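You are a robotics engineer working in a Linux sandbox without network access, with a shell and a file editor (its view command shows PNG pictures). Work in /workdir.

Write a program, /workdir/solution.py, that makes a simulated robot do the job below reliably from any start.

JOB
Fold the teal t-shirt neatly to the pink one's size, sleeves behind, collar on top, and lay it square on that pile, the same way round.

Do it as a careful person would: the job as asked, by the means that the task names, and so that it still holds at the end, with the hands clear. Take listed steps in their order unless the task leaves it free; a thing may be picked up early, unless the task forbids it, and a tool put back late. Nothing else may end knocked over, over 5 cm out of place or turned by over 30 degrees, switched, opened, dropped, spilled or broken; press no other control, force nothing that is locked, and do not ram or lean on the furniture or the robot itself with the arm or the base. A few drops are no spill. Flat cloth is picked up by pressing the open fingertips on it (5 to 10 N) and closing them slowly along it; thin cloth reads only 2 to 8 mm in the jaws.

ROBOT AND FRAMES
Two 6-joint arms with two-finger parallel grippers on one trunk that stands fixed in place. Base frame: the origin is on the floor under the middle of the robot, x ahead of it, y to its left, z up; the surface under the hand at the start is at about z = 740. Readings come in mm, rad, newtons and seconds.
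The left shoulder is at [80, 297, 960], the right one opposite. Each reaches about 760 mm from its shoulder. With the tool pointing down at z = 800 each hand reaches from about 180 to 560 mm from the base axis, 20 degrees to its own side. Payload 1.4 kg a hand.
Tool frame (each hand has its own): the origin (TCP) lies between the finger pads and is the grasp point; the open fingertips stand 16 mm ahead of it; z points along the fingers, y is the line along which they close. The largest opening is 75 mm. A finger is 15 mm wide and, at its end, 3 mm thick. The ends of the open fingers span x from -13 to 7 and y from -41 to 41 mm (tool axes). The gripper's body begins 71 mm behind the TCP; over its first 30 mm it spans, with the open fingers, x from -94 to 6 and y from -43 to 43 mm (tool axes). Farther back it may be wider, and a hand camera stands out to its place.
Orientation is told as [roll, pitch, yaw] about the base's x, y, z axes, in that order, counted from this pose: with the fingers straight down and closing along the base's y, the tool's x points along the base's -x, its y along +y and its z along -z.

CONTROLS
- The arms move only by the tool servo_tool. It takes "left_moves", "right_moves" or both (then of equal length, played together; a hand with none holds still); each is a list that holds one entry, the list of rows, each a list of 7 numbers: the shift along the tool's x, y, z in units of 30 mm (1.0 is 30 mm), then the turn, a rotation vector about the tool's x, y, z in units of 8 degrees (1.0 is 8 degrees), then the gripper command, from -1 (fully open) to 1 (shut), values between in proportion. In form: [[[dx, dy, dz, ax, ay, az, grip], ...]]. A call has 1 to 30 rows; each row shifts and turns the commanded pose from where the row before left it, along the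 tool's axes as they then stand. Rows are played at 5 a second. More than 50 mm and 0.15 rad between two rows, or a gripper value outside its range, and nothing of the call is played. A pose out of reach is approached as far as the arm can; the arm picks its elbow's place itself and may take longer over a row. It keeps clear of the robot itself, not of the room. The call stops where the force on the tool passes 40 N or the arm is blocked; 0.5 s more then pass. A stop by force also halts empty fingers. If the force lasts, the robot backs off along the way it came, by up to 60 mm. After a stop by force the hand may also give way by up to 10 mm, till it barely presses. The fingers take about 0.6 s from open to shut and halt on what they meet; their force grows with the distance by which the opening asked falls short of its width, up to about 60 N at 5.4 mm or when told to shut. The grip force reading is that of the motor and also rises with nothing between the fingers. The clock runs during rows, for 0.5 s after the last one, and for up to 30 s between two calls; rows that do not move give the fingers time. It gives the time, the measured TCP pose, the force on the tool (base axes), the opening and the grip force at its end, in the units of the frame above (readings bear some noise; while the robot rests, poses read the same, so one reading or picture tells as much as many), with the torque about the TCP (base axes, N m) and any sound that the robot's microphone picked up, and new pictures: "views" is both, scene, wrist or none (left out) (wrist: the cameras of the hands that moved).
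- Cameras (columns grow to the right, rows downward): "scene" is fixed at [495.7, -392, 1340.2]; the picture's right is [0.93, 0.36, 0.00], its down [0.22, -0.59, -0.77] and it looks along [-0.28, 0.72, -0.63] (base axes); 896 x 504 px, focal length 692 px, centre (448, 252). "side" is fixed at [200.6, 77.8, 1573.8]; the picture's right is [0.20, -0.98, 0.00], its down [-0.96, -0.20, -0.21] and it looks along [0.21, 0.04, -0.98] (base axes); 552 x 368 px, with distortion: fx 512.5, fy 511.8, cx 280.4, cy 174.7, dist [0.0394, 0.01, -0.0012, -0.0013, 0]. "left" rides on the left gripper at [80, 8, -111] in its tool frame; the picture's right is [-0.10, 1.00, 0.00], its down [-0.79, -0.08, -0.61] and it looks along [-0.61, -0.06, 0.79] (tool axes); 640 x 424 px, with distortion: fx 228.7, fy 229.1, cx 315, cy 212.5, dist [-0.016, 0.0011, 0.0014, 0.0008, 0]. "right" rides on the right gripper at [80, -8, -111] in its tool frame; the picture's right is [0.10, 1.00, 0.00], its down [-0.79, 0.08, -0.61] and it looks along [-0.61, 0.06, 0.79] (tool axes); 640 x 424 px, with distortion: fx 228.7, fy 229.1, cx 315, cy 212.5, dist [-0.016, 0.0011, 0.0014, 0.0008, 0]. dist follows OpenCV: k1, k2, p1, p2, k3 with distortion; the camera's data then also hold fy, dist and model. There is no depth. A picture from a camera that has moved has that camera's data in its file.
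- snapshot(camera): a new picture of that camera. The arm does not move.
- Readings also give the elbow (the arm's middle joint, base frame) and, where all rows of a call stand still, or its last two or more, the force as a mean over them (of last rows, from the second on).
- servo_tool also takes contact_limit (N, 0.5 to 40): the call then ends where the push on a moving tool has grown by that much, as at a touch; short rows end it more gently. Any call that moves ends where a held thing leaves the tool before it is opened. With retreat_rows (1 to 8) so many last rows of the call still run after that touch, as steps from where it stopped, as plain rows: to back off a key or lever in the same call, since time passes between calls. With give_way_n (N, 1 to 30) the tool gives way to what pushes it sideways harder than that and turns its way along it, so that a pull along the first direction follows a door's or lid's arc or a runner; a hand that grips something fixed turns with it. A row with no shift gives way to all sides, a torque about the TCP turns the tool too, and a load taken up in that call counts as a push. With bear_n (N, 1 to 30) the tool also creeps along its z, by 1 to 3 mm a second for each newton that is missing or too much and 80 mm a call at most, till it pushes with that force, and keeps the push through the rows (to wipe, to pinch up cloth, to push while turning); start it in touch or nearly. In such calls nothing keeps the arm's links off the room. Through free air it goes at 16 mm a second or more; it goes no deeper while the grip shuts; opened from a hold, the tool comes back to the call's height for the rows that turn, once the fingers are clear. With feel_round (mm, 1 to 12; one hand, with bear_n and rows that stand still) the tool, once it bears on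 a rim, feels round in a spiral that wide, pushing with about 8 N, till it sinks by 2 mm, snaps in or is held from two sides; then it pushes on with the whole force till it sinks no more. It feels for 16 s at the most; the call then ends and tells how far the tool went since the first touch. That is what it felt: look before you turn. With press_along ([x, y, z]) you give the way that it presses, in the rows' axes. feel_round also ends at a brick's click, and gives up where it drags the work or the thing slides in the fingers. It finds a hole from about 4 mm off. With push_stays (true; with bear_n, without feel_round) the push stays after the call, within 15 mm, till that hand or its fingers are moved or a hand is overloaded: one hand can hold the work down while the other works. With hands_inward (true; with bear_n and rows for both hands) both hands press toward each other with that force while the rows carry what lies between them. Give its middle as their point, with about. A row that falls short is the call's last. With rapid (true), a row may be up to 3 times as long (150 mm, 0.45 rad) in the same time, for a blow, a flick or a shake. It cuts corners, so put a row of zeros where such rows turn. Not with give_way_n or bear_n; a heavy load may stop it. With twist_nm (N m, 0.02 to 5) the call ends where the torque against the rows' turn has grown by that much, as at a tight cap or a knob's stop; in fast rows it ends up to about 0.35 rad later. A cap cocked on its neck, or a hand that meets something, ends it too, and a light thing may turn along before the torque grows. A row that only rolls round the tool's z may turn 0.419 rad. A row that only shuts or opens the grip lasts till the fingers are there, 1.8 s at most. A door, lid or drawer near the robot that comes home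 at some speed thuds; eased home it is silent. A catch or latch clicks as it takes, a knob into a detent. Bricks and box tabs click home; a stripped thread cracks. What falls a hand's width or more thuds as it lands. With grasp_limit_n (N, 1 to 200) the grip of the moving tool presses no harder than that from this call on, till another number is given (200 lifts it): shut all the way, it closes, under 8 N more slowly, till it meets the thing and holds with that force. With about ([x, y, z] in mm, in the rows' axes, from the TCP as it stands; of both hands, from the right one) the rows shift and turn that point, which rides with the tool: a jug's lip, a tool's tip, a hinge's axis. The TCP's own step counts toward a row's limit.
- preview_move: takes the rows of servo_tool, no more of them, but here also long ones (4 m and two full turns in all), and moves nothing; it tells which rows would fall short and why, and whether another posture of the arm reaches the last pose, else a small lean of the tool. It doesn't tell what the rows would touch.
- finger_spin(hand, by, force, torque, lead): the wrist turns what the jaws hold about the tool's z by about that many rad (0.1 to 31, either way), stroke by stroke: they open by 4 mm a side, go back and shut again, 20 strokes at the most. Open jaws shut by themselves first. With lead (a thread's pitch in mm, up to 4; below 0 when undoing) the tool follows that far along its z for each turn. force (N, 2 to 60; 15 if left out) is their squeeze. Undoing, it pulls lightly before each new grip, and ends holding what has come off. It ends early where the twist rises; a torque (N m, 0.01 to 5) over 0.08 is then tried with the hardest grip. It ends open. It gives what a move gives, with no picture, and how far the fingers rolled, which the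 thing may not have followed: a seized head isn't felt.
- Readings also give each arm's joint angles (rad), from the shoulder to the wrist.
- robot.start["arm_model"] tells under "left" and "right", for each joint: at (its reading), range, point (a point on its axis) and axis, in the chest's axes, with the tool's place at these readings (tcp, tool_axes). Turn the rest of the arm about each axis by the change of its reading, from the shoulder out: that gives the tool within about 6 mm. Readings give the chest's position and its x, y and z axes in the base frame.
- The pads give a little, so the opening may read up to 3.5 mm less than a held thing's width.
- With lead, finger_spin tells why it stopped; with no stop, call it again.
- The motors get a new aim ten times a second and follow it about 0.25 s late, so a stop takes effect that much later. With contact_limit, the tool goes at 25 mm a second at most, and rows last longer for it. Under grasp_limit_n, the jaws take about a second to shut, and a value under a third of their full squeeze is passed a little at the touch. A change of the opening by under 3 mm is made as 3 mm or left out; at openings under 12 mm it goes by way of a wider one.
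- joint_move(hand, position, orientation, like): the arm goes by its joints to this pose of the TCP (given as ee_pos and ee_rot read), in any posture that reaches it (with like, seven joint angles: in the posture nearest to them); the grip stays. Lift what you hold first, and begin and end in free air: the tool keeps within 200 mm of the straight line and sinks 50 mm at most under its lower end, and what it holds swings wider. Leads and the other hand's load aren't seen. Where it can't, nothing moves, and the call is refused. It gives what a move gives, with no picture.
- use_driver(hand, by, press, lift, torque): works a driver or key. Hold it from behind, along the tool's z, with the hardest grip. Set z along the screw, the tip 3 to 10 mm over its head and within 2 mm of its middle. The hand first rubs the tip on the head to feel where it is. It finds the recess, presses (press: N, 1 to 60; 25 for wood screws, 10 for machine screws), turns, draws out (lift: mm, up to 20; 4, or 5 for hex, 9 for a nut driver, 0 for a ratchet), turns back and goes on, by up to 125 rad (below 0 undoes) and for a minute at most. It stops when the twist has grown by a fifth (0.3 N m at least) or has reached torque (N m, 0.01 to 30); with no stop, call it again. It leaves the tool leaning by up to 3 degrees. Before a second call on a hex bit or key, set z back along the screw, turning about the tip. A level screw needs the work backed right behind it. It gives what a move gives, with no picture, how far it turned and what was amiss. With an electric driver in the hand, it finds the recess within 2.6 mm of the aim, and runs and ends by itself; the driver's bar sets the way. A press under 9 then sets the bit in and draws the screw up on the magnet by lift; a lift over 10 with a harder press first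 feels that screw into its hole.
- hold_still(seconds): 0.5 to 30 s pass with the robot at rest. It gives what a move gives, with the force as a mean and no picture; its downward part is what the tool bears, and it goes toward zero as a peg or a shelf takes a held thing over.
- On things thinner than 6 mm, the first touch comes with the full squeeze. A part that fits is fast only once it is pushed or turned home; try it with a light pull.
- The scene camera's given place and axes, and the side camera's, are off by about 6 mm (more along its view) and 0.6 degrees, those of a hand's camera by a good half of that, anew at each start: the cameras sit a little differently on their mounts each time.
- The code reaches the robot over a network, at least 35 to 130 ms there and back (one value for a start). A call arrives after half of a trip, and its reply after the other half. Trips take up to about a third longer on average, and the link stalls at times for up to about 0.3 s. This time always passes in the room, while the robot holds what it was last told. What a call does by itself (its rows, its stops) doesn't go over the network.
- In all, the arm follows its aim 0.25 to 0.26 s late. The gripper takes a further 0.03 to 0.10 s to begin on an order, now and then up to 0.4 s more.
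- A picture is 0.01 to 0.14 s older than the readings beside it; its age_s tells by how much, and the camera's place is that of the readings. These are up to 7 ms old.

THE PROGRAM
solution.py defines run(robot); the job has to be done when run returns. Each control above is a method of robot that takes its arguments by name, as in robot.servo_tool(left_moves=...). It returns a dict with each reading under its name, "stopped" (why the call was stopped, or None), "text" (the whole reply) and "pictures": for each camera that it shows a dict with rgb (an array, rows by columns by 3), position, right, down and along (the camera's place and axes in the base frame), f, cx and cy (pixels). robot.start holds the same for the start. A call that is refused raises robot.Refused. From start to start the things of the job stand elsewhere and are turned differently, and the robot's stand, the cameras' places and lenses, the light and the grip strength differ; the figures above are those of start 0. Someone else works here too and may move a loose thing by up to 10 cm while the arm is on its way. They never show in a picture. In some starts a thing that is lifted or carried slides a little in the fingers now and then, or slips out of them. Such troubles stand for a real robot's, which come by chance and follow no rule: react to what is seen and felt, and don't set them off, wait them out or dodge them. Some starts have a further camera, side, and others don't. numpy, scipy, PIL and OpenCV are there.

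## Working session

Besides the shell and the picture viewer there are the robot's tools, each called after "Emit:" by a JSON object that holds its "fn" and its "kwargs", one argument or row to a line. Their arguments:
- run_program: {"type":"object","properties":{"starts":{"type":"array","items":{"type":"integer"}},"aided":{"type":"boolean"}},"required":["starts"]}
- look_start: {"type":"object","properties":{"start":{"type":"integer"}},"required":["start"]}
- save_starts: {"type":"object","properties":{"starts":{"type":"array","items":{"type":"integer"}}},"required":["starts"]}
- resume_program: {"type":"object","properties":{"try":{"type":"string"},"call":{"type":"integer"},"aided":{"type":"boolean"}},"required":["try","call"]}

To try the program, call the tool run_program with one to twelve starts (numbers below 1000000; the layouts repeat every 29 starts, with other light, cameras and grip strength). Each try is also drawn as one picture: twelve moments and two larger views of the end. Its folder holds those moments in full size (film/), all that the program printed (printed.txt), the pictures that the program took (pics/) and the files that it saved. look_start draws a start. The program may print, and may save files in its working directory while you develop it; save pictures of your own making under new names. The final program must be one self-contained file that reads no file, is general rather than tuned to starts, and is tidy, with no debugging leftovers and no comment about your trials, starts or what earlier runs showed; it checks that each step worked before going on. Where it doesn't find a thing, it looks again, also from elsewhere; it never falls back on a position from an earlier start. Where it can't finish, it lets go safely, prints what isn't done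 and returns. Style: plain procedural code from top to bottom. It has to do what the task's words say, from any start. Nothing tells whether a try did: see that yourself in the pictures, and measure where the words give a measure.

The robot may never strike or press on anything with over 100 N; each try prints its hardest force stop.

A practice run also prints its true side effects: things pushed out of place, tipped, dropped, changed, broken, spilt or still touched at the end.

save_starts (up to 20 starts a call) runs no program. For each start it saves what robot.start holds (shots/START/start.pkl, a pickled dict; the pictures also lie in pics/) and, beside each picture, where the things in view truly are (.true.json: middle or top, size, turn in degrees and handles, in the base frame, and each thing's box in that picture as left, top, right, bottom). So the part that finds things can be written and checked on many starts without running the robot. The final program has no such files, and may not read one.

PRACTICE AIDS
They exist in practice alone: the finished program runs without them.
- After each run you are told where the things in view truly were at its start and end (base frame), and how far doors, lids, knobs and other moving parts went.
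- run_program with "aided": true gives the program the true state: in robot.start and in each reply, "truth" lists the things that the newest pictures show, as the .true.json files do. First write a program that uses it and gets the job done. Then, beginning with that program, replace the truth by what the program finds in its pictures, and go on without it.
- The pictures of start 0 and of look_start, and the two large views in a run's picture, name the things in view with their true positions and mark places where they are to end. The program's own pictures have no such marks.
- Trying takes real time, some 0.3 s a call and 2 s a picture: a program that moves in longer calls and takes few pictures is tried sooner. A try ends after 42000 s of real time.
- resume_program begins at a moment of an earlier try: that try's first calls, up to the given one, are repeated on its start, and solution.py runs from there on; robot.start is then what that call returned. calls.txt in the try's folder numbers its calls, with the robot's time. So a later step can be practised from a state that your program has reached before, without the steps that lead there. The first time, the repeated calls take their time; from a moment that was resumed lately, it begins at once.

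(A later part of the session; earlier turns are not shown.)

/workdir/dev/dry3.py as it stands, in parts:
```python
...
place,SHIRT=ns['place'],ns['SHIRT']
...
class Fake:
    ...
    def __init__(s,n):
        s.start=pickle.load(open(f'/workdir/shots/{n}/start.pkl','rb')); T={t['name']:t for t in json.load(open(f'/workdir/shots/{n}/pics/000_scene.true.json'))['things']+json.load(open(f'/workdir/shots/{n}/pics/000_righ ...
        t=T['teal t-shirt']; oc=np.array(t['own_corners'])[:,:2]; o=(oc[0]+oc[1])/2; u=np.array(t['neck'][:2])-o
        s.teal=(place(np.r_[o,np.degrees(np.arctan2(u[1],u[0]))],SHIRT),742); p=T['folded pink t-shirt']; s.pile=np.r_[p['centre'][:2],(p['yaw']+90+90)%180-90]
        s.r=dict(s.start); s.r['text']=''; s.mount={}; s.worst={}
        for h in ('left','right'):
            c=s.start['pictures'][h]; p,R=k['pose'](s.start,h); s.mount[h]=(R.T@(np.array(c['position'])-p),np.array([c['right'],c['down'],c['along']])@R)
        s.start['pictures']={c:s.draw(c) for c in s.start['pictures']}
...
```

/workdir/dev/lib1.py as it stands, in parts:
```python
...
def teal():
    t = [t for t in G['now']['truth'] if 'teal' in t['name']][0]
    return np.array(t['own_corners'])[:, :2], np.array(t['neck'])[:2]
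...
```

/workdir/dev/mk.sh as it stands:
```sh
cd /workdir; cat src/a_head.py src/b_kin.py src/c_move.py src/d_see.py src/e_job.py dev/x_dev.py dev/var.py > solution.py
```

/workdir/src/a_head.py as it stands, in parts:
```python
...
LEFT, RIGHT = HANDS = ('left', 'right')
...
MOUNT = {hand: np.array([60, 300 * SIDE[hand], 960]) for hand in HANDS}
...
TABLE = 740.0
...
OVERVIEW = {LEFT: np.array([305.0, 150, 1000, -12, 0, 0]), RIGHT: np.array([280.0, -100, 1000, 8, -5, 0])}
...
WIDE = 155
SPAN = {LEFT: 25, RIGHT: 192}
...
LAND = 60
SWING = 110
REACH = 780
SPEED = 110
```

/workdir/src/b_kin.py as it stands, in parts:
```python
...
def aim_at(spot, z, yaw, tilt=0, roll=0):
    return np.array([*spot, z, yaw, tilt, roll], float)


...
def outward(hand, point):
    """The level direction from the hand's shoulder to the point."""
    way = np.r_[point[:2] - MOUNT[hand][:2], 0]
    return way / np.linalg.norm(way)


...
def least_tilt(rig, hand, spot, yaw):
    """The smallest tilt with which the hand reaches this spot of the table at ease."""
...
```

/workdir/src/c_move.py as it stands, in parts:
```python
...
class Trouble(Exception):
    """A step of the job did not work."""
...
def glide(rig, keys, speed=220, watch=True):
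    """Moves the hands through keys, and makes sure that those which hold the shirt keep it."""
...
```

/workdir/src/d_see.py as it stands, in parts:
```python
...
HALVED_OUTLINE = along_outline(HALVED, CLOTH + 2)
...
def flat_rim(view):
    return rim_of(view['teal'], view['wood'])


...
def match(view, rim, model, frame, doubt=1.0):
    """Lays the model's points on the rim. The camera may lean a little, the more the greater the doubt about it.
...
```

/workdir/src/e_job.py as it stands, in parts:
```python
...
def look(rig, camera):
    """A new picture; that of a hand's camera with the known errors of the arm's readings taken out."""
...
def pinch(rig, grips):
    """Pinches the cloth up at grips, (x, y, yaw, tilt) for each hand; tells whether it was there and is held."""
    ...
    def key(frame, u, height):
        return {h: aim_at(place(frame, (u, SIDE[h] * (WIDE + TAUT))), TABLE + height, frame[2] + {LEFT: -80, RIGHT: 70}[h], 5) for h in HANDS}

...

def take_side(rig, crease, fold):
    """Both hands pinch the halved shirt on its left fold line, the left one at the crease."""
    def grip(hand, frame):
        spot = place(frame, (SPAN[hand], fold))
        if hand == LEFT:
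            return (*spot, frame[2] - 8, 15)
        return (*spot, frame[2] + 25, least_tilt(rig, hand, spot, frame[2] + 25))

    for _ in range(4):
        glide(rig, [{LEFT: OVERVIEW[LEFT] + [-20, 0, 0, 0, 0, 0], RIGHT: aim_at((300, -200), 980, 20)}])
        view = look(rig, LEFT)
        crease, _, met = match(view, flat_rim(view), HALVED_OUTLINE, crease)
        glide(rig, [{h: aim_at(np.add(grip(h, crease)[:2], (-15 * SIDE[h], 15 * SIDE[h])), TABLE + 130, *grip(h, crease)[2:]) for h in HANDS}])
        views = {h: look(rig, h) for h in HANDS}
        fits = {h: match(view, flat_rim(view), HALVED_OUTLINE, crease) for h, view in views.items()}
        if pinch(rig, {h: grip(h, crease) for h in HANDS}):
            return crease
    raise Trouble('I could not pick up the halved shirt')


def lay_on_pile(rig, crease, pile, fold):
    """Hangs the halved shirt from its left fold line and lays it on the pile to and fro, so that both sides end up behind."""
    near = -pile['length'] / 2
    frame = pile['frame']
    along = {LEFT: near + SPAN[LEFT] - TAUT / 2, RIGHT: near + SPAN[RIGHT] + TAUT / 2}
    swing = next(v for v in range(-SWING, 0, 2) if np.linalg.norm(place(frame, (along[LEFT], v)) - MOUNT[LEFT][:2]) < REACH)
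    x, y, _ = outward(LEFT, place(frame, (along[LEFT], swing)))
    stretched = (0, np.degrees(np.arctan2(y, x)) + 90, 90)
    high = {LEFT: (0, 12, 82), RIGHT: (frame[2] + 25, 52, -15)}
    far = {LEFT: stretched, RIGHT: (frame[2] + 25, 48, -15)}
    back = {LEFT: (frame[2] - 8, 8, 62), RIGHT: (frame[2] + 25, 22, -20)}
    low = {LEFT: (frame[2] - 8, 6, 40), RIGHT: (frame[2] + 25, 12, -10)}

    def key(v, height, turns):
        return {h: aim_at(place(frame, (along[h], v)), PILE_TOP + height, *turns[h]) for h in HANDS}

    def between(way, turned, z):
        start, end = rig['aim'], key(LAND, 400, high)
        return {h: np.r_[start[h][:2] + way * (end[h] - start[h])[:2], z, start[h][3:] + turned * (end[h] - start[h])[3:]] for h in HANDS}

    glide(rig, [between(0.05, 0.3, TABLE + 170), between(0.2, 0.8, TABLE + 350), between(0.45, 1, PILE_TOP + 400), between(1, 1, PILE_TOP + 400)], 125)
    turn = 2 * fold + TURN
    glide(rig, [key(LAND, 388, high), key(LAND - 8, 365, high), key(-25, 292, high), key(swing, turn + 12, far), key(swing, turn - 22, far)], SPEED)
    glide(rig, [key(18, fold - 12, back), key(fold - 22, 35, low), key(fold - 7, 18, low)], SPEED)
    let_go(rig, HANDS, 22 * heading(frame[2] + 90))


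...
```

```bash
cd /workdir; python3 - <<'E'
p='src/e_job.py'; s=open(p).read()
a=s.index('def take_side'); b=s.index('def lay_on_pile')
s=s[:a]+'''def take_side(rig, crease, fold):
    """Both hands pinch the halved shirt on its left fold line, the left one at the crease."""
    for _ in range(4):
        glide(rig, [{LEFT: OVERVIEW[LEFT] - aim_at((20, 20), 0, 0), RIGHT: aim_at((330, -220), 980, 20)}])
        view = look(rig, LEFT)
        crease, _, met = match(view, flat_rim(view), HALVED_OUTLINE, crease)
        spot = place(crease, (SPAN[LEFT], fold))
        if pinch(rig, {LEFT: (*spot, crease[2] - 8, 8)}):
            break
    else:
        raise Trouble('I could not pick up the halved shirt')
    glide(rig, [{LEFT: aim_at(spot, TABLE + 35, crease[2] - 8, 12, 55)}], 125)
    for _ in range(4):
        spot, yaw = place(crease, (SPAN[RIGHT] - 3, fold)), crease[2] + 25
        tilt = least_tilt(rig, RIGHT, spot, yaw)
        glide(rig, [{RIGHT: aim_at(spot - (0, 120), TABLE + 170, yaw, tilt)}, {RIGHT: aim_at(spot - (0, 10), TABLE + 110, yaw, tilt)}])
        view = look(rig, RIGHT)
        match(view, flat_rim(view), HALVED_OUTLINE, crease)
        if pinch(rig, {RIGHT: (*spot, yaw, tilt)}):
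            return crease
    raise Trouble('I could not pick up the shoulder')


'''+s[b:]
open(p,'w').write(s)
p='dev/dry3.py'; s=open(p).read()
s=s.replace("s.r=dict(s.start);","s.wall=s.teal[0][:,1].max()+10; s.r=dict(s.start);").replace("w>410","w>s.wall")
open(p,'w').write(s)
E
bash dev/mk.sh; cd /tmp/dry; python3 /workdir/dev/dry3.py 8 v | tail -32; for n in 19 15 6 3 11 18 28 14 13 26 12 1; do python3 /workdir/dev/dry3.py $n; done
```

```text
8 take_middle/pinch/bear       rows 11 gap 157@9 margin {'l': 0.56} body {'l': 264} wall 460 lean {'l': 0} 
8 take_middle/pinch/bear       rows 11 gap 158@0 margin {'r': 0.25} body {'r': 99} wall 460 lean {'r': 18} 
8 take_middle/pinch/set_fingers rows 2 gap 165@0 margin {'l': 0.56, 'r': 0.41} body {'l': 264, 'r': 99} wall 460 lean {'l': 0, 'r': 18} 
8 take_middle/pinch/shift      rows 4 gap 165@0 margin {'l': 0.56, 'r': 0.33} body {'l': 99, 'r': 99} wall 460 lean {'l': 0, 'r': 18} 
8 halve                        rows 13 gap 161@3 margin {'l': 0.04, 'r': 0.08} body {'l': 99, 'r': 99} wall 458 lean {'l': 24, 'r': 28} 
8 halve                        rows 18 gap 121@17 margin {'l': 0.06, 'r': 0.09} body {'l': 62, 'r': 63} wall 310 lean {'l': 5, 'r': 5} 
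8 halve/let_go/set_fingers     rows 2 gap 121@0 margin {'l': 0.65, 'r': 0.81} body {'l': 62, 'r': 63} wall 301 lean {'l': 5, 'r': 5} 
8 halve/let_go/shift           rows 5 gap 117@4 margin {'l': 0.62, 'r': 0.78} body {'l': 48, 'r': 50} wall 304 lean {'l': 5, 'r': 5} 
8 take_side                    rows 11 gap 119@0 margin {'l': 0.04, 'r': 0.1} body {'l': 64, 'r': 66} wall 311 lean {'l': 1, 'r': 0} 
8 take_side/pinch              rows 7 gap 211@0 margin {'l': 0.12} body {'l': 43} wall 310 lean {'l': 8} 
8 take_side/pinch              rows 3 gap 246@0 margin {'l': 0.84} body {'l': 34} wall 262 lean {'l': 8} 
8 take_side/pinch/bear         rows 8 gap 253@0 margin {'l': 0.81} body {'l': 30} wall 256 lean {'l': 8} 
8 take_side/pinch/bear         rows 11 gap 261@0 margin {'l': 0.77} body {'l': 22} wall 253 lean {'l': 8} 
8 take_side/pinch/set_fingers  rows 2 gap 265@0 margin {'l': 0.77} body {'l': 22} wall 253 lean {'l': 8} 
8 take_side/pinch/shift        rows 4 gap 246@3 margin {'l': 0.78} body {'l': 22} wall 274 lean {'l': 8} 
8 take_side                    rows 9 gap 258@0 margin {'l': 0.49} body {'l': 32} wall 342 lean {'l': 56} 
8 take_side                    rows 11 gap 91@10 margin {'r': 0.14} body {'r': 99} wall 342 lean {'r': 32} 
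8 take_side/pinch              rows 3 gap 52@2 margin {'r': 0.08} body {'r': 99} wall 342 lean {'r': 29} 
8 take_side/pinch              rows 3 gap 50@1 margin {'r': 0.03} body {'r': 99} wall 342 lean {'r': 28} 
8 take_side/pinch/bear         rows 8 gap 50@0 margin {'r': 0.07} body {'r': 99} wall 342 lean {'r': 28} 
8 take_side/pinch/bear         rows 11 gap 54@0 margin {'r': 0.25} body {'r': 158} wall 342 lean {'r': 28} 
8 take_side/pinch/set_fingers  rows 2 gap 59@0 margin {'r': 0.47} body {'r': 158} wall 342 lean {'r': 28} 
8 take_side/pinch/shift        rows 4 gap 57@1 margin {'r': 0.4} body {'r': 99} wall 342 lean {'r': 28} 
8 lay_on_pile                  rows 27 gap 63@0 margin {'l': 0.31, 'r': 0.28} body {'l': 36, 'r': 99} wall 363 lean {'l': 82, 'r': 53} 
8 lay_on_pile                  rows 14 gap 41@11 margin {'l': 0.43, 'r': 0.43} body {'l': 48, 'r': 99} wall 276 lean {'l': 90, 'r': 50} 
8 lay_on_pile                  rows 14 gap 55@0 margin {'l': 0.44, 'r': 0.66} body {'l': 48, 'r': 99} wall 158 lean {'l': 40, 'r': 16} 
8 lay_on_pile/let_go/set_fingers rows 2 gap 58@0 margin {'l': 1.01, 'r': 0.74} body {'l': 48, 'r': 99} wall 158 lean {'l': 40, 'r': 16} 
8 lay_on_pile/let_go/shift     rows 5 gap 58@0 margin {'l': 0.99, 'r': 0.5} body {'l': 50, 'r': 99} wall 196 lean {'l': 40, 'r': 16} 
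8 check_result                 rows 9 gap 66@0 margin {'l': 0.03} body {'l': 99} wall 314 lean {'l': 1} 
8 check_result/beside_pile     rows 7 gap 86@6 margin {'r': 0.06} body {'r': 99} wall 314 lean {'r': 8} 
beyond the far, left, near and right edge: [ 2. -0. -0.  3.]
8 time 80
19 lay_on_pile                  rows 14 gap 3@11 margin {'l': 0.43, 'r': 0.48} body {'l': -12, 'r': 99} wall 300 lean {'l': 90, 'r': 50} <<<
19 lay_on_pile                  rows 14 gap 14@0 margin {'l': 0.44, 'r': 0.73} body {'l': -1, 'r': 99} wall 155 lean {'l': 40, 'r': 16} <<<
beyond the far, left, near and right edge: [ 3. -1.  0.  2.]
19 time 75
15 lay_on_pile                  rows 14 gap 7@11 margin {'l': 0.43, 'r': 0.45} body {'l': 3, 'r': 99} wall 282 lean {'l': 90, 'r': 50} <<<
15 lay_on_pile                  rows 14 gap 17@0 margin {'l': 0.44, 'r': 0.72} body {'l': 10, 'r': 99} wall 150 lean {'l': 41, 'r': 16} <<<
beyond the far, left, near and right edge: [ 2. -2. -0.  1.]
15 time 75
6 lay_on_pile                  rows 14 gap 5@11 margin {'l': 0.43, 'r': 0.46} body {'l': 0, 'r': 99} wall 276 lean {'l': 90, 'r': 50} <<<
6 lay_on_pile                  rows 14 gap 15@0 margin {'l': 0.44, 'r': 0.72} body {'l': 7, 'r': 99} wall 146 lean {'l': 40, 'r': 16} <<<
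beyond the far, left, near and right edge: [ 3. -1.  0.  2.]
6 time 74
3 lay_on_pile                  rows 14 gap 20@11 margin {'l': 0.43, 'r': 0.46} body {'l': 22, 'r': 99} wall 264 lean {'l': 90, 'r': 50} <<<
beyond the far, left, near and right edge: [ 3. -1.  0.  2.]
3 time 75
11 lay_on_pile                  rows 14 gap 23@11 margin {'l': 0.43, 'r': 0.36} body {'l': 35, 'r': 99} wall 262 lean {'l': 90, 'r': 50} <<<
beyond the far, left, near and right edge: [ 3. -1.  0.  2.]
11 time 74
beyond the far, left, near and right edge: [ 2. -1.  0.  2.]
18 time 75
beyond the far, left, near and right edge: [ 2. -2. -1.  2.]
28 time 75
14 lay_on_pile                  rows 14 gap 22@10 margin {'l': 0.31, 'r': 0.25} body {'l': 47, 'r': 99} wall 246 lean {'l': 90, 'r': 50} <<<
beyond the far, left, near and right edge: [ 2. -1. -0.  3.]
14 time 75
beyond the far, left, near and right edge: [ 1. -1. -1.  3.]
13 time 76
26 lay_on_pile                  rows 13 gap 7@8 margin {'l': 0.11, 'r': 0.07} body {'l': 46, 'r': 99} wall 219 lean {'l': 90, 'r': 50} <<<
beyond the far, left, near and right edge: [ 2. -2.  0.  2.]
26 time 75
12 lay_on_pile                  rows 14 gap -21@13 margin {'l': 0.43, 'r': 0.37} body {'l': -28, 'r': 99} wall 288 lean {'l': 90, 'r': 50} <<<
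12 lay_on_pile                  rows 14 gap -15@0 margin {'l': 0.44, 'r': 0.59} body {'l': -24, 'r': 99} wall 144 lean {'l': 40, 'r': 16} <<<
beyond the far, left, near and right edge: [ 2. -2.  0.  2.]
12 time 76
1 lay_on_pile                  rows 14 gap -18@10 margin {'l': 0.2, 'r': 0.25} body {'l': 2, 'r': 99} wall 237 lean {'l': 90, 'r': 50} <<<
1 lay_on_pile                  rows 14 gap -9@1 margin {'l': 0.34, 'r': 0.43} body {'l': -8, 'r': 99} wall 115 lean {'l': 40, 'r': 16} <<<
beyond the far, left, near and right edge: [ 2. -2. -0.  2.]
1 time 75
```

```bash
cd /workdir; python3 - <<'E'
p='src/e_job.py'; s=open(p).read()
s=s.replace('''    x, y, _ = outward(LEFT, place(frame, (along[LEFT], swing)))
    stretched = (0, np.degrees(np.arctan2(y, x)) + 90, 90)
''','''    x, y = place(frame, (along[LEFT], swing)) - MOUNT[LEFT][:2]
    inward = min(np.degrees(np.arccos(1 - (REACH - np.hypot(x, y)) / 300)), 30)
    stretched = (-inward / 2, np.degrees(np.arctan2(y, x)) + 90 - inward / 2, 90)
''')
s=s.replace("key(swing, turn + 12, far)","key(swing, 392 - LAND + swing, far)")
open(p,'w').write(s)
E
cat > dev/var.py <<'E'
VAR = {8: dict(SWING=110), 18: dict(SWING=90), 28: dict(SWING=76), 13: dict(SWING=110), 23: dict(SWING=110, WIDE=140), 27: dict(SWING=90, WIDE=168),
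       17: dict(SWING=110, LAND=75), 20: dict(SWING=110), 25: dict(SWING=90, SPEED=170), 9: dict(SWING=120, LAND=75), 4: dict(SWING=90, LAND=45), 11: dict(SWING=100, SPEED=170)}
E
bash dev/mk.sh; cd /tmp/dry;  for n in 8 18 28 13 23 27 17 20 25 9 4 11 19 12; do python3 /workdir/dev/dry3.py $n | grep -v beyond; done
```

```text
8 time 80
18 time 75
28 time 74
13 time 76
23 time 74
27 time 80
17 time 74
20 time 75
25 time 73
9 time 75
4 time 74
11 time 73
19 time 75
12 time 76
```

Emit:
{"fn": "run_program", "kwargs": {
  "starts": [8,18,28,13,23,27,17,20,25,9,4,11],
  "aided": true
}}

```text
start 8: the program ran to its end; ended at 105 s after 65 calls; force stops 0; side effects: none; picture: runs/013_start8/film.png
truly, at the start (base frame, mm): teal t-shirt middle [506.0, 202.0, 742.0], its own corners (two of the hem, then the upper outer ends) [[248.0, 386.0, 742.0], [245.0, 22.0, 743.0], [630.0, -74.0, 743.0], [635.0, 475.0, 743.0]], the middle of its top edge [730.0, 200.0, 742.0], 100% lying open; folded pink t-shirt middle [404.0, -269.0, 771.0], turned -92.0 degrees; folded grey t-shirt middle [401.0, -268.0, 750.0], turned -94.0 degrees
truly, at the end (base frame, mm): teal t-shirt middle [385.0, -276.0, 796.0], its own corners (two of the hem, then the upper outer ends) [[493.0, -252.0, 783.0], [474.0, -301.0, 783.0], [383.0, -288.0, 782.0], [383.0, -325.0, 804.0]], the middle of its top edge [499.0, -248.0, 798.0], 25% lying open; white card box right side middle [262.0, -573.0, 741.0], turned to 0.0 degrees (shut 90.0, open 0.0); white card box right front ear middle [262.0, -482.0, 741.0], turned to 0.0 degrees (shut 90.0, open 0.0); white card box right back ear middle [262.0, -663.0, 741.0], turned to 0.0 degrees (shut 90.0, open 0.0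); white card box middle [363.0, -573.0, 741.0], turned 180.0 degrees; white card box front wall middle [363.0, -483.0, 741.0], turned to -0.0 degrees (shut 90.0, open 0.0); white card box wall top middle [363.0, -460.0, 741.0], turned to 0.0 degrees (shut 90.0, open 0.0); white card box inner wall middle [363.0, -438.0, 741.0], turned to 0.0 degrees (shut 90.0, open 0.0); white card box back wall middle [363.0, -664.0, 741.0], turned to -0.0 degrees (shut 90.0, open 0.0); white card box right lid wing middle [272.0, -752.0, 741.0], turned to 0.0 degrees (shut 90.0, open 0.0); white card box left side middle [463.0, -573.0, 741.0], turned to 0.0 degrees (shut 90.0, open 0.0); white card box left front ear middle [463.0, -482.0, 741.0], turned to 0.0 degrees (shut 90.0, open 0.0); white card box lid middle [363.0, -750.0, 741.0], turned to 0.0 degrees (shut 90.0, open 0.0); white card box left back ear middle [463.0, -663.0, 741.0], turned to 0.0 degrees (shut 90.0, open 0.0); folded pink t-shirt middle [404.0, -269.0, 771.0], turned -92.0 degrees; blue tin middle [533.0, -560.0, 748.0], turned -90.0 degrees
truly, parts that move: white card box inner wall turns from 90 (shut) to 0 (open) degrees: 0 at the start, 0 to 0 on the way, 0 at the end; white card box front wall turns from 90 (shut) to 0 (open) degrees: -0 at the start, -0 to -0 on the way, -0 at the end; white card box left front ear turns from 90 (shut) to 0 (open) degrees: 0 at the start, 0 to 0 on the way, 0 at the end; white card box wall top turns from 90 (shut) to 0 (open) degrees: 0 at the start, 0 to 0 on the way, 0 at the end; white card box right front ear turns from 90 (shut) to 0 (open) degrees: 0 at the start, 0 to 0 on the way, 0 at the end; white card box right side turns from 90 (shut) to 0 (open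) degrees: 0 at the start, 0 to 0 on the way, 0 at the end; white card box left side turns from 90 (shut) to 0 (open) degrees: 0 at the start, 0 to 0 on the way, 0 at the end; white card box back wall turns from 90 (shut) to 0 (open) degrees: -0 at the start, -0 to -0 on the way, -0 at the end
beyond the far, left, near and right edge: [-8.  3. 13. 34.]

start 18: the program ran to its end; ended at 96 s after 63 calls; force stops 0; side effects: none; picture: runs/013_start18/film.png
truly, at the start (base frame, mm): teal t-shirt middle [489.0, 184.0, 742.0], its own corners (two of the hem, then the upper outer ends) [[245.0, 387.0, 742.0], [215.0, 24.0, 743.0], [593.0, -100.0, 743.0], [638.0, 447.0, 743.0]], the middle of its top edge [712.0, 166.0, 742.0], 100% lying open; folded pink t-shirt middle [388.0, -283.0, 771.0], turned -85.0 degrees; folded grey t-shirt middle [389.0, -276.0, 750.0], turned -88.0 degrees
truly, at the end (base frame, mm): teal t-shirt middle [382.0, -286.0, 794.0], its own corners (two of the hem, then the upper outer ends) [[492.0, -233.0, 783.0], [485.0, -302.0, 783.0], [418.0, -267.0, 783.0], [411.0, -329.0, 801.0]], the middle of its top edge [494.0, -241.0, 784.0], 29% lying open; white card box right side middle [262.0, -573.0, 741.0], turned to 0.0 degrees (shut 90.0, open 0.0); white card box right front ear middle [262.0, -482.0, 741.0], turned to 0.0 degrees (shut 90.0, open 0.0); white card box right back ear middle [262.0, -663.0, 741.0], turned to 0.0 degrees (shut 90.0, open 0.0); white card box middle [363.0, -573.0, 741.0], turned 180.0 degrees; white card box front wall middle [363.0, -483.0, 741.0], turned to -0.0 degrees (shut 90.0, open 0.0); white card box wall top middle [363.0, -460.0, 741.0], turned to 0.0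 degrees (shut 90.0, open 0.0); white card box inner wall middle [363.0, -438.0, 741.0], turned to 0.0 degrees (shut 90.0, open 0.0); white card box back wall middle [363.0, -664.0, 741.0], turned to -0.0 degrees (shut 90.0, open 0.0); white card box right lid wing middle [272.0, -752.0, 741.0], turned to 0.0 degrees (shut 90.0, open 0.0); white card box left side middle [463.0, -573.0, 741.0], turned to 0.0 degrees (shut 90.0, open 0.0); white card box left front ear middle [463.0, -482.0, 741.0], turned to 0.0 degrees (shut 90.0, open 0.0); white card box lid middle [363.0, -750.0, 741.0], turned to 0.0 degrees (shut 90.0, open 0.0); white card box left back ear middle [463.0, -663.0, 741.0], turned to 0.0 degrees (shut 90.0, open 0.0); folded pink t-shirt middle [388.0, -283.0, 771.0], turned -85.0 degrees; folded grey t-shirt middle [389.0, -276.0, 750.0], turned -88.0 degrees
truly, parts that move: white card box inner wall turns from 90 (shut) to 0 (open) degrees: 0 at the start, 0 to 0 on the way, 0 at the end; white card box wall top turns from 90 (shut) to 0 (open) degrees: 0 at the start, 0 to 0 on the way, 0 at the end; white card box right front ear turns from 90 (shut) to 0 (open) degrees: 0 at the start, 0 to 0 on the way, 0 at the end; white card box front wall turns from 90 (shut) to 0 (open) degrees: -0 at the start, -0 to -0 on the way, -0 at the end; white card box left front ear turns from 90 (shut) to 0 (open) degrees: 0 at the start, 0 to 0 on the way, 0 at the end; white card box right side turns from 90 (shut) to 0 (open) degrees: 0 at the start, 0 to 0 on the way, 0 at the end; white card box left side turns from 90 (shut) to 0 (open) degrees: 0 at the start, 0 to 0 on the way, 0 at the end; white card box right back ear turns from 90 (shut) to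 0 (open) degrees: 0 at the start, 0 to 0 on the way, 0 at the end
beyond the far, left, near and right edge: [ 7. 13.  2. 14.]

start 28: the program ran to its end; ended at 96 s after 63 calls; force stops 0; side effects: none; picture: runs/013_start28/film.png
truly, at the start (base frame, mm): teal t-shirt middle [492.0, 179.0, 742.0], its own corners (two of the hem, then the upper outer ends) [[234.0, 363.0, 742.0], [231.0, -1.0, 743.0], [616.0, -97.0, 743.0], [621.0, 452.0, 743.0]], the middle of its top edge [716.0, 177.0, 742.0], 100% lying open; folded pink t-shirt middle [460.0, -272.0, 771.0], turned -91.0 degrees; folded grey t-shirt middle [457.0, -270.0, 750.0], turned -93.0 degrees
truly, at the end (base frame, mm): teal t-shirt middle [453.0, -282.0, 793.0], its own corners (two of the hem, then the upper outer ends) [[550.0, -252.0, 783.0], [562.0, -302.0, 783.0], [504.0, -272.0, 787.0], [456.0, -332.0, 794.0]], the middle of its top edge [568.0, -237.0, 785.0], 29% lying open; white card box right side middle [262.0, -573.0, 741.0], turned to 0.0 degrees (shut 90.0, open 0.0); white card box right front ear middle [262.0, -482.0, 741.0], turned to 0.0 degrees (shut 90.0, open 0.0); white card box middle [363.0, -573.0, 741.0], turned 180.0 degrees; white card box front wall middle [363.0, -483.0, 741.0], turned to -0.0 degrees (shut 90.0, open 0.0); white card box right back ear middle [262.0, -663.0, 741.0], turned to 0.0 degrees (shut 90.0, open 0.0); white card box wall top middle [363.0, -460.0, 741.0], turned to 0.0 degrees (shut 90.0, open 0.0); white card box inner wall middle [363.0, -438.0, 741.0], turned to 0.0 degrees (shut 90.0, open 0.0); white card box back wall middle [363.0, -664.0, 741.0], turned to -0.0 degrees (shut 90.0, open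 0.0); white card box right lid wing middle [272.0, -752.0, 741.0], turned to 0.0 degrees (shut 90.0, open 0.0); white card box left side middle [463.0, -573.0, 741.0], turned to 0.0 degrees (shut 90.0, open 0.0); white card box left front ear middle [463.0, -482.0, 741.0], turned to 0.0 degrees (shut 90.0, open 0.0); white card box lid middle [363.0, -750.0, 741.0], turned to 0.0 degrees (shut 90.0, open 0.0); white card box left back ear middle [463.0, -663.0, 741.0], turned to 0.0 degrees (shut 90.0, open 0.0); blue tin middle [533.0, -560.0, 748.0], turned -90.0 degrees; brown heat tape middle [533.0, -470.0, 748.0], turned -90.0 degrees
truly, parts that move: white card box inner wall turns from 90 (shut) to 0 (open) degrees: 0 at the start, 0 to 0 on the way, 0 at the end; white card box wall top turns from 90 (shut) to 0 (open) degrees: 0 at the start, 0 to 0 on the way, 0 at the end; white card box right front ear turns from 90 (shut) to 0 (open) degrees: 0 at the start, 0 to 0 on the way, 0 at the end; white card box front wall turns from 90 (shut) to 0 (open) degrees: -0 at the start, -0 to -0 on the way, -0 at the end; white card box left front ear turns from 90 (shut) to 0 (open) degrees: 0 at the start, 0 to 0 on the way, 0 at the end; white card box right side turns from 90 (shut) to 0 (open) degrees: 0 at the start, 0 to 0 on the way, 0 at the end; white card box left side turns from 90 (shut) to 0 (open) degrees: 0 at the start, 0 to 0 on the way, 0 at the end; white card box back wall turns from 90 (shut) to 0 (open) degrees: -0 at the start, -0 to -0 on the way, -0 at the end
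beyond the far, left, near and right edge: [18. 10. 13. 23.]

start 13: the program ran to its end; ended at 94 s after 63 calls; force stops 0; side effects: none; picture: runs/013_start13/film.png
truly, at the start (base frame, mm): teal t-shirt middle [473.0, 185.0, 742.0], its own corners (two of the hem, then the upper outer ends) [[210.0, 363.0, 742.0], [217.0, -2.0, 743.0], [605.0, -87.0, 743.0], [595.0, 462.0, 743.0]], the middle of its top edge [697.0, 189.0, 742.0], 100% lying open; folded pink t-shirt middle [500.0, -288.0, 771.0], turned -84.0 degrees; folded grey t-shirt middle [500.0, -281.0, 750.0], turned -86.0 degrees
truly, at the end (base frame, mm): teal t-shirt middle [482.0, -301.0, 793.0], its own corners (two of the hem, then the upper outer ends) [[599.0, -250.0, 784.0], [586.0, -326.0, 783.0], [509.0, -287.0, 782.0], [497.0, -357.0, 790.0]], the middle of its top edge [594.0, -256.0, 792.0], 27% lying open; white card box right side middle [262.0, -573.0, 741.0], turned to 0.0 degrees (shut 90.0, open 0.0); white card box right front ear middle [263.0, -482.0, 741.0], turned to 0.0 degrees (shut 90.0, open 0.0); white card box right back ear middle [263.0, -663.0, 741.0], turned to 0.0 degrees (shut 90.0, open 0.0); white card box middle [363.0, -573.0, 741.0], turned -180.0 degrees; white card box front wall middle [363.0, -483.0, 741.0], turned to -0.0 degrees (shut 90.0, open 0.0); white card box wall top middle [363.0, -460.0, 741.0], turned to 0.0 degrees (shut 90.0, open 0.0); white card box inner wall middle [363.0, -438.0, 741.0], turned to 0.0 degrees (shut 90.0, open 0.0); white card box back wall middle [363.0, -664.0, 741.0], turned to -0.0 degrees (shut 90.0, open 0.0); white card box right lid wing middle [272.0, -752.0, 741.0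], turned to 0.0 degrees (shut 90.0, open 0.0); white card box left side middle [464.0, -573.0, 741.0], turned to 0.0 degrees (shut 90.0, open 0.0); white card box left front ear middle [463.0, -482.0, 741.0], turned to 0.0 degrees (shut 90.0, open 0.0); white card box lid middle [363.0, -750.0, 741.0], turned to 0.0 degrees (shut 90.0, open 0.0); white card box left back ear middle [463.0, -663.0, 741.0], turned to 0.0 degrees (shut 90.0, open 0.0); blue tin middle [533.0, -560.0, 748.0], turned -90.0 degrees; brown heat tape middle [533.0, -470.0, 748.0], turned -90.0 degrees
truly, parts that move: white card box inner wall turns from 90 (shut) to 0 (open) degrees: 0 at the start, 0 to 0 on the way, 0 at the end; white card box left front ear turns from 90 (shut) to 0 (open) degrees: 0 at the start, 0 to 0 on the way, 0 at the end; white card box wall top turns from 90 (shut) to 0 (open) degrees: 0 at the start, 0 to 0 on the way, 0 at the end; white card box right front ear turns from 90 (shut) to 0 (open) degrees: 0 at the start, 0 to 0 on the way, 0 at the end; white card box front wall turns from 90 (shut) to 0 (open) degrees: -0 at the start, -0 to -0 on the way, -0 at the end; white card box right side turns from 90 (shut) to 0 (open) degrees: 0 at the start, 0 to 0 on the way, 0 at the end; white card box left side turns from 90 (shut) to 0 (open) degrees: 0 at the start, 0 to 0 on the way, 0 at the end; white card box back wall turns from 90 (shut) to 0 (open) degrees: -0 at the start, -0 to -0 on the way, -0 at the end
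beyond the far, left, near and right edge: [-34.  -3.  29.  26.]

start 23: the program ran to its end; ended at 103 s after 63 calls; force stops 0; side effects: none; picture: runs/013_start23/film.png
truly, at the start (base frame, mm): teal t-shirt middle [473.0, 119.0, 742.0], its own corners (two of the hem, then the upper outer ends) [[213.0, 301.0, 742.0], [214.0, -64.0, 743.0], [600.0, -155.0, 743.0], [599.0, 393.0, 743.0]], the middle of its top edge [697.0, 119.0, 742.0], 100% lying open; folded pink t-shirt middle [420.0, -300.0, 771.0], turned -87.0 degrees; folded grey t-shirt middle [418.0, -294.0, 750.0], turned -89.0 degrees
truly, at the end (base frame, mm): teal t-shirt middle [403.0, -317.0, 790.0], its own corners (two of the hem, then the upper outer ends) [[515.0, -271.0, 783.0], [467.0, -313.0, 783.0], [449.0, -313.0, 782.0], [410.0, -365.0, 791.0]], the middle of its top edge [522.0, -267.0, 798.0], 32% lying open; white card box right front ear middle [262.0, -532.0, 741.0], turned to 0.0 degrees (shut 90.0, open 0.0); white card box right side middle [262.0, -623.0, 741.0], turned to 0.0 degrees (shut 90.0, open 0.0); white card box front wall middle [363.0, -533.0, 741.0], turned to -0.0 degrees (shut 90.0, open 0.0); white card box wall top middle [363.0, -510.0, 741.0], turned to 0.0 degrees (shut 90.0, open 0.0); white card box inner wall middle [363.0, -488.0, 741.0], turned to 0.0 degrees (shut 90.0, open 0.0); white card box right back ear middle [262.0, -713.0, 741.0], turned to 0.0 degrees (shut 90.0, open 0.0); white card box middle [363.0, -623.0, 741.0], turned 180.0 degrees; white card box back wall middle [363.0, -714.0, 741.0], turned to -0.0 degrees (shut 90.0, open 0.0); white card box left front ear middle [463.0, -532.0,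 741.0], turned to 0.0 degrees (shut 90.0, open 0.0); white card box right lid wing middle [272.0, -802.0, 741.0], turned to 0.0 degrees (shut 90.0, open 0.0); white card box left side middle [463.0, -623.0, 741.0], turned to 0.0 degrees (shut 90.0, open 0.0); white card box lid middle [363.0, -800.0, 741.0], turned to 0.0 degrees (shut 90.0, open 0.0); white card box left back ear middle [463.0, -713.0, 741.0], turned to 0.0 degrees (shut 90.0, open 0.0); folded pink t-shirt middle [420.0, -300.0, 771.0], turned -87.0 degrees; brown heat tape middle [533.0, -520.0, 748.0], turned -90.0 degrees
truly, parts that move: white card box inner wall turns from 90 (shut) to 0 (open) degrees: 0 at the start, 0 to 0 on the way, 0 at the end; white card box wall top turns from 90 (shut) to 0 (open) degrees: 0 at the start, 0 to 0 on the way, 0 at the end; white card box front wall turns from 90 (shut) to 0 (open) degrees: -0 at the start, -0 to -0 on the way, -0 at the end; white card box left front ear turns from 90 (shut) to 0 (open) degrees: 0 at the start, 0 to 0 on the way, 0 at the end; white card box right front ear turns from 90 (shut) to 0 (open) degrees: 0 at the start, 0 to 0 on the way, 0 at the end; white card box left side turns from 90 (shut) to 0 (open) degrees: 0 at the start, 0 to 0 on the way, 0 at the end; white card box left back ear turns from 90 (shut) to 0 (open) degrees: 0 at the start, 0 to 0 on the way, 0 at the end; white card box back wall turns from 90 (shut) to 0 (open) degrees: -0 at the start, -0 to -0 on the way, -0 at the end
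beyond the far, left, near and right edge: [ 6. -0.  9. 13.]

start 27: the program ran to its end; ended at 106 s after 65 calls; force stops 0; side effects: none; picture: runs/013_start27/film.png
truly, at the start (base frame, mm): teal t-shirt middle [545.0, 167.0, 742.0], its own corners (two of the hem, then the upper outer ends) [[285.0, 349.0, 742.0], [285.0, -15.0, 743.0], [672.0, -108.0, 742.0], [672.0, 441.0, 743.0]], the middle of its top edge [769.0, 167.0, 742.0], 100% lying open; folded pink t-shirt middle [463.0, -305.0, 771.0], turned -89.0 degrees; folded grey t-shirt middle [460.0, -301.0, 750.0], turned -92.0 degrees
truly, at the end (base frame, mm): teal t-shirt middle [442.0, -314.0, 791.0], its own corners (two of the hem, then the upper outer ends) [[559.0, -251.0, 783.0], [518.0, -345.0, 783.0], [435.0, -334.0, 782.0], [462.0, -338.0, 783.0]], the middle of its top edge [559.0, -280.0, 789.0], 29% lying open; white card box right side middle [312.0, -573.0, 742.0], turned to -0.0 degrees (shut 90.0, open 0.0); white card box right front ear middle [312.0, -482.0, 741.0], turned to -0.0 degrees (shut 90.0, open 0.0); white card box right back ear middle [312.0, -663.0, 742.0], turned to -0.0 degrees (shut 90.0, open 0.0); white card box middle [413.0, -573.0, 742.0], turned 180.0 degrees; white card box front wall middle [413.0, -483.0, 741.0], turned to -0.0 degrees (shut 90.0, open 0.0); white card box wall top middle [413.0, -460.0, 741.0], turned to 0.0 degrees (shut 90.0, open 0.0); white card box inner wall middle [413.0, -438.0, 741.0], turned to 0.0 degrees (shut 90.0, open 0.0); white card box back wall middle [413.0, -664.0, 741.0], turned to -0.0 degrees (shut 90.0, open 0.0); white card box right lid wing middle [322.0, -752.0, 741.0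], turned to 0.0 degrees (shut 90.0, open 0.0); white card box lid middle [413.0, -750.0, 741.0], turned to 0.0 degrees (shut 90.0, open 0.0); white card box left side middle [513.0, -574.0, 742.0], turned to -0.0 degrees (shut 90.0, open 0.0); white card box left front ear middle [513.0, -482.0, 741.0], turned to -0.0 degrees (shut 90.0, open 0.0); folded pink t-shirt middle [463.0, -305.0, 771.0], turned -89.0 degrees; white card box left back ear middle [513.0, -663.0, 742.0], turned to -0.0 degrees (shut 90.0, open 0.0); folded grey t-shirt middle [460.0, -301.0, 750.0], turned -92.0 degrees
truly, parts that move: white card box inner wall turns from 90 (shut) to 0 (open) degrees: 0 at the start, 0 to 0 on the way, 0 at the end; white card box wall top turns from 90 (shut) to 0 (open) degrees: 0 at the start, 0 to 0 on the way, 0 at the end; white card box front wall turns from 90 (shut) to 0 (open) degrees: -0 at the start, -0 to -0 on the way, -0 at the end; white card box right front ear turns from 90 (shut) to 0 (open) degrees: 0 at the start, 0 to 0 on the way, -0 at the end; white card box right side turns from 90 (shut) to 0 (open) degrees: 0 at the start, 0 to 0 on the way, -0 at the end; white card box left front ear turns from 90 (shut) to 0 (open) degrees: 0 at the start, 0 to 0 on the way, -0 at the end; white card box left back ear turns from 90 (shut) to 0 (open) degrees: 0 at the start, 0 to 0 on the way, -0 at the end; white card box back wall turns from 90 (shut) to 0 (open) degrees: -0 at the start, -0 to -0 on the way, -0 at the end
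beyond the far, left, near and right edge: [-5.  6. 11. 28.]

start 17: the program ran to its end; ended at 97 s after 63 calls; force stops 0; side effects: none; picture: runs/013_start17/film.png
truly, at the start (base frame, mm): teal t-shirt middle [473.0, 132.0, 742.0], its own corners (two of the hem, then the upper outer ends) [[218.0, 320.0, 742.0], [209.0, -45.0, 743.0], [594.0, -146.0, 743.0], [606.0, 403.0, 743.0]], the middle of its top edge [697.0, 126.0, 742.0], 100% lying open; folded pink t-shirt middle [433.0, -314.0, 771.0], turned -101.0 degrees; folded grey t-shirt middle [431.0, -316.0, 750.0], turned -104.0 degrees
truly, at the end (base frame, mm): teal t-shirt middle [429.0, -303.0, 796.0], its own corners (two of the hem, then the upper outer ends) [[533.0, -292.0, 785.0], [526.0, -333.0, 783.0], [458.0, -284.0, 782.0], [434.0, -361.0, 806.0]], the middle of its top edge [548.0, -289.0, 783.0], 26% lying open; white card box right front ear middle [212.0, -532.0, 741.0], turned to 0.0 degrees (shut 90.0, open 0.0); white card box wall top middle [313.0, -510.0, 741.0], turned to 0.0 degrees (shut 90.0, open 0.0); white card box front wall middle [313.0, -533.0, 741.0], turned to -0.0 degrees (shut 90.0, open 0.0); white card box inner wall middle [313.0, -488.0, 741.0], turned to 0.0 degrees (shut 90.0, open 0.0); white card box right side middle [212.0, -623.0, 741.0], turned to 0.0 degrees (shut 90.0, open 0.0); white card box middle [313.0, -623.0, 741.0], turned 180.0 degrees; white card box left front ear middle [413.0, -532.0, 741.0], turned to 0.0 degrees (shut 90.0, open 0.0); white card box right back ear middle [212.0, -713.0, 741.0], turned to 0.0 degrees (shut 90.0, open 0.0); white card box left side middle [413.0, -623.0, 741.0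], turned to 0.0 degrees (shut 90.0, open 0.0); white card box back wall middle [313.0, -714.0, 741.0], turned to -0.0 degrees (shut 90.0, open 0.0); brown heat tape middle [483.0, -520.0, 748.0], turned -90.0 degrees; folded pink t-shirt middle [433.0, -314.0, 771.0], turned -101.0 degrees; blue tin middle [483.0, -610.0, 748.0], turned -90.0 degrees; white card box left back ear middle [413.0, -713.0, 741.0], turned to 0.0 degrees (shut 90.0, open 0.0); folded grey t-shirt middle [431.0, -316.0, 750.0], turned -104.0 degrees
truly, parts that move: white card box inner wall turns from 90 (shut) to 0 (open) degrees: 0 at the start, 0 to 0 on the way, 0 at the end; white card box wall top turns from 90 (shut) to 0 (open) degrees: 0 at the start, 0 to 0 on the way, 0 at the end; white card box front wall turns from 90 (shut) to 0 (open) degrees: -0 at the start, -0 to -0 on the way, -0 at the end; white card box left front ear turns from 90 (shut) to 0 (open) degrees: 0 at the start, 0 to 0 on the way, 0 at the end; white card box right front ear turns from 90 (shut) to 0 (open) degrees: 0 at the start, 0 to 0 on the way, 0 at the end; white card box left side turns from 90 (shut) to 0 (open) degrees: 0 at the start, 0 to 0 on the way, 0 at the end; white card box left back ear turns from 90 (shut) to 0 (open) degrees: 0 at the start, 0 to 0 on the way, 0 at the end; white card box back wall turns from 90 (shut) to 0 (open) degrees: -0 at the start, -0 to -0 on the way, -0 at the end
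beyond the far, left, near and right edge: [ 7. 24.  8. 20.]

start 20: the program ran to its end; ended at 93 s after 63 calls; force stops 0; side effects: none; picture: runs/013_start20/film.png
truly, at the start (base frame, mm): teal t-shirt middle [487.0, 140.0, 742.0], its own corners (two of the hem, then the upper outer ends) [[233.0, 330.0, 742.0], [222.0, -35.0, 743.0], [606.0, -138.0, 743.0], [622.0, 410.0, 743.0]], the middle of its top edge [711.0, 133.0, 742.0], 100% lying open; folded pink t-shirt middle [441.0, -340.0, 771.0], turned -86.0 degrees; folded grey t-shirt middle [441.0, -334.0, 750.0], turned -89.0 degrees
truly, at the end (base frame, mm): teal t-shirt middle [443.0, -334.0, 795.0], its own corners (two of the hem, then the upper outer ends) [[525.0, -321.0, 783.0], [572.0, -373.0, 775.0], [504.0, -325.0, 785.0], [465.0, -344.0, 798.0]], the middle of its top edge [553.0, -299.0, 784.0], 28% lying open; white card box right front ear middle [213.0, -532.0, 741.0], turned to 0.0 degrees (shut 90.0, open 0.0); white card box front wall middle [313.0, -533.0, 741.0], turned to -0.0 degrees (shut 90.0, open 0.0); white card box wall top middle [313.0, -510.0, 741.0], turned to 0.0 degrees (shut 90.0, open 0.0); white card box right side middle [212.0, -623.0, 741.0], turned to 0.0 degrees (shut 90.0, open 0.0); white card box inner wall middle [313.0, -488.0, 741.0], turned to 0.0 degrees (shut 90.0, open 0.0); white card box middle [313.0, -623.0, 741.0], turned -180.0 degrees; white card box right back ear middle [213.0, -713.0, 741.0], turned to 0.0 degrees (shut 90.0, open 0.0); white card box left front ear middle [413.0, -532.0, 741.0], turned to 0.0 degrees (shut 90.0, open 0.0); white card box back wall middle [313.0, -714.0, 741.0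], turned to -0.0 degrees (shut 90.0, open 0.0); white card box left side middle [414.0, -623.0, 741.0], turned to 0.0 degrees (shut 90.0, open 0.0); brown heat tape middle [483.0, -520.0, 748.0], turned -90.0 degrees; white card box left back ear middle [413.0, -713.0, 741.0], turned to 0.0 degrees (shut 90.0, open 0.0); blue tin middle [483.0, -610.0, 748.0], turned -90.0 degrees; folded pink t-shirt middle [441.0, -340.0, 771.0], turned -86.0 degrees; white card box right lid wing middle [222.0, -802.0, 741.0], turned to 0.0 degrees (shut 90.0, open 0.0)
truly, parts that move: white card box inner wall turns from 90 (shut) to 0 (open) degrees: 0 at the start, 0 to 0 on the way, 0 at the end; white card box wall top turns from 90 (shut) to 0 (open) degrees: 0 at the start, 0 to 0 on the way, 0 at the end; white card box front wall turns from 90 (shut) to 0 (open) degrees: -0 at the start, -0 to -0 on the way, -0 at the end; white card box left front ear turns from 90 (shut) to 0 (open) degrees: 0 at the start, 0 to 0 on the way, 0 at the end; white card box right front ear turns from 90 (shut) to 0 (open) degrees: 0 at the start, 0 to 0 on the way, 0 at the end; white card box left side turns from 90 (shut) to 0 (open) degrees: 0 at the start, 0 to 0 on the way, 0 at the end; white card box back wall turns from 90 (shut) to 0 (open) degrees: -0 at the start, -0 to -0 on the way, -0 at the end; white card box left back ear turns from 90 (shut) to 0 (open) degrees: 0 at the start, 0 to 0 on the way, 0 at the end
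beyond the far, left, near and right edge: [19. 15.  6. 13.]

start 25: the program ran to its end; ended at 92 s after 63 calls; force stops 0; side effects: none; picture: runs/013_start25/film.png
truly, at the start (base frame, mm): teal t-shirt middle [524.0, 132.0, 742.0], its own corners (two of the hem, then the upper outer ends) [[276.0, 331.0, 742.0], [253.0, -33.0, 743.0], [633.0, -150.0, 743.0], [668.0, 398.0, 743.0]], the middle of its top edge [748.0, 118.0, 742.0], 100% lying open; folded pink t-shirt middle [442.0, -330.0, 771.0], turned -97.0 degrees; folded grey t-shirt middle [440.0, -333.0, 750.0], turned -100.0 degrees
truly, at the end (base frame, mm): teal t-shirt middle [437.0, -339.0, 793.0], its own corners (two of the hem, then the upper outer ends) [[534.0, -323.0, 783.0], [548.0, -417.0, 775.0], [481.0, -342.0, 785.0], [472.0, -340.0, 793.0]], the middle of its top edge [555.0, -314.0, 790.0], 30% lying open; white card box right front ear middle [262.0, -532.0, 741.0], turned to 0.0 degrees (shut 90.0, open 0.0); white card box right side middle [262.0, -623.0, 741.0], turned to 0.0 degrees (shut 90.0, open 0.0); white card box front wall middle [363.0, -533.0, 741.0], turned to -0.0 degrees (shut 90.0, open 0.0); white card box wall top middle [363.0, -510.0, 741.0], turned to 0.0 degrees (shut 90.0, open 0.0); white card box inner wall middle [363.0, -488.0, 741.0], turned to 0.0 degrees (shut 90.0, open 0.0); white card box middle [363.0, -623.0, 741.0], turned 180.0 degrees; white card box right back ear middle [262.0, -713.0, 741.0], turned to 0.0 degrees (shut 90.0, open 0.0); white card box back wall middle [363.0, -714.0, 741.0], turned to -0.0 degrees (shut 90.0, open 0.0); white card box left front ear middle [463.0, -532.0, 741.0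], turned to 0.0 degrees (shut 90.0, open 0.0); white card box left side middle [463.0, -623.0, 741.0], turned to 0.0 degrees (shut 90.0, open 0.0); white card box right lid wing middle [272.0, -802.0, 741.0], turned to 0.0 degrees (shut 90.0, open 0.0); folded pink t-shirt middle [442.0, -330.0, 771.0], turned -97.0 degrees; white card box lid middle [363.0, -800.0, 741.0], turned to 0.0 degrees (shut 90.0, open 0.0); white card box left back ear middle [463.0, -713.0, 741.0], turned to 0.0 degrees (shut 90.0, open 0.0); folded grey t-shirt middle [440.0, -333.0, 750.0], turned -100.0 degrees
truly, parts that move: white card box inner wall turns from 90 (shut) to 0 (open) degrees: 0 at the start, 0 to 0 on the way, 0 at the end; white card box wall top turns from 90 (shut) to 0 (open) degrees: 0 at the start, 0 to 0 on the way, 0 at the end; white card box front wall turns from 90 (shut) to 0 (open) degrees: -0 at the start, -0 to -0 on the way, -0 at the end; white card box right front ear turns from 90 (shut) to 0 (open) degrees: 0 at the start, 0 to 0 on the way, 0 at the end; white card box left front ear turns from 90 (shut) to 0 (open) degrees: 0 at the start, 0 to 0 on the way, 0 at the end; white card box left side turns from 90 (shut) to 0 (open) degrees: 0 at the start, 0 to 0 on the way, 0 at the end; white card box left back ear turns from 90 (shut) to 0 (open) degrees: 0 at the start, 0 to 0 on the way, 0 at the end; white card box back wall turns from 90 (shut) to 0 (open) degrees: -0 at the start, -0 to -0 on the way, -0 at the end
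beyond the far, left, near and right edge: [11. 11.  2. 23.]

start 9: the program ran to its end; ended at 93 s after 63 calls; force stops 0; side effects: none; picture: runs/013_start9/film.png
truly, at the start (base frame, mm): teal t-shirt middle [485.0, 133.0, 742.0], its own corners (two of the hem, then the upper outer ends) [[212.0, 296.0, 742.0], [240.0, -68.0, 743.0], [632.0, -131.0, 743.0], [591.0, 417.0, 743.0]], the middle of its top edge [708.0, 150.0, 742.0], 100% lying open; folded pink t-shirt middle [391.0, -296.0, 771.0], turned -102.0 degrees; folded grey t-shirt middle [389.0, -296.0, 750.0], turned -105.0 degrees
truly, at the end (base frame, mm): teal t-shirt middle [387.0, -298.0, 794.0], its own corners (two of the hem, then the upper outer ends) [[497.0, -284.0, 783.0], [491.0, -361.0, 783.0], [431.0, -275.0, 782.0], [399.0, -344.0, 790.0]], the middle of its top edge [507.0, -301.0, 788.0], 28% lying open; white card box right front ear middle [262.0, -532.0, 741.0], turned to 0.0 degrees (shut 90.0, open 0.0); white card box right side middle [262.0, -623.0, 741.0], turned to 0.0 degrees (shut 90.0, open 0.0); white card box front wall middle [363.0, -533.0, 741.0], turned to -0.0 degrees (shut 90.0, open 0.0); white card box wall top middle [363.0, -510.0, 741.0], turned to 0.0 degrees (shut 90.0, open 0.0); white card box inner wall middle [363.0, -488.0, 741.0], turned to 0.0 degrees (shut 90.0, open 0.0); white card box middle [363.0, -623.0, 741.0], turned 180.0 degrees; white card box right back ear middle [262.0, -713.0, 741.0], turned to 0.0 degrees (shut 90.0, open 0.0); white card box back wall middle [363.0, -714.0, 741.0], turned to -0.0 degrees (shut 90.0, open 0.0); white card box left front ear middle [463.0, -532.0, 741.0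], turned to 0.0 degrees (shut 90.0, open 0.0); white card box left side middle [463.0, -623.0, 741.0], turned to 0.0 degrees (shut 90.0, open 0.0); white card box right lid wing middle [272.0, -802.0, 741.0], turned to 0.0 degrees (shut 90.0, open 0.0); folded pink t-shirt middle [391.0, -296.0, 771.0], turned -102.0 degrees; white card box left back ear middle [463.0, -713.0, 741.0], turned to 0.0 degrees (shut 90.0, open 0.0); white card box lid middle [363.0, -800.0, 741.0], turned to 0.0 degrees (shut 90.0, open 0.0); folded grey t-shirt middle [389.0, -296.0, 750.0], turned -105.0 degrees
truly, parts that move: white card box inner wall turns from 90 (shut) to 0 (open) degrees: 0 at the start, 0 to 0 on the way, 0 at the end; white card box wall top turns from 90 (shut) to 0 (open) degrees: 0 at the start, 0 to 0 on the way, 0 at the end; white card box front wall turns from 90 (shut) to 0 (open) degrees: -0 at the start, -0 to -0 on the way, -0 at the end; white card box left front ear turns from 90 (shut) to 0 (open) degrees: 0 at the start, 0 to 0 on the way, 0 at the end; white card box right front ear turns from 90 (shut) to 0 (open) degrees: 0 at the start, 0 to 0 on the way, 0 at the end; white card box left side turns from 90 (shut) to 0 (open) degrees: 0 at the start, 0 to 0 on the way, 0 at the end; white card box right side turns from 90 (shut) to 0 (open) degrees: 0 at the start, 0 to 0 on the way, 0 at the end; white card box back wall turns from 90 (shut) to 0 (open) degrees: -0 at the start, -0 to -0 on the way, -0 at the end
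beyond the far, left, near and right edge: [14.  5.  3. 28.]

start 4: the program ran to its end; ended at 95 s after 63 calls; force stops 0; side effects: none; picture: runs/013_start4/film.png
truly, at the start (base frame, mm): teal t-shirt middle [441.0, 136.0, 742.0], its own corners (two of the hem, then the upper outer ends) [[180.0, 316.0, 742.0], [183.0, -49.0, 743.0], [571.0, -137.0, 742.0], [565.0, 412.0, 742.0]], the middle of its top edge [665.0, 138.0, 742.0], 100% lying open; folded pink t-shirt middle [391.0, -301.0, 771.0], turned -97.0 degrees; folded grey t-shirt middle [389.0, -304.0, 750.0], turned -100.0 degrees
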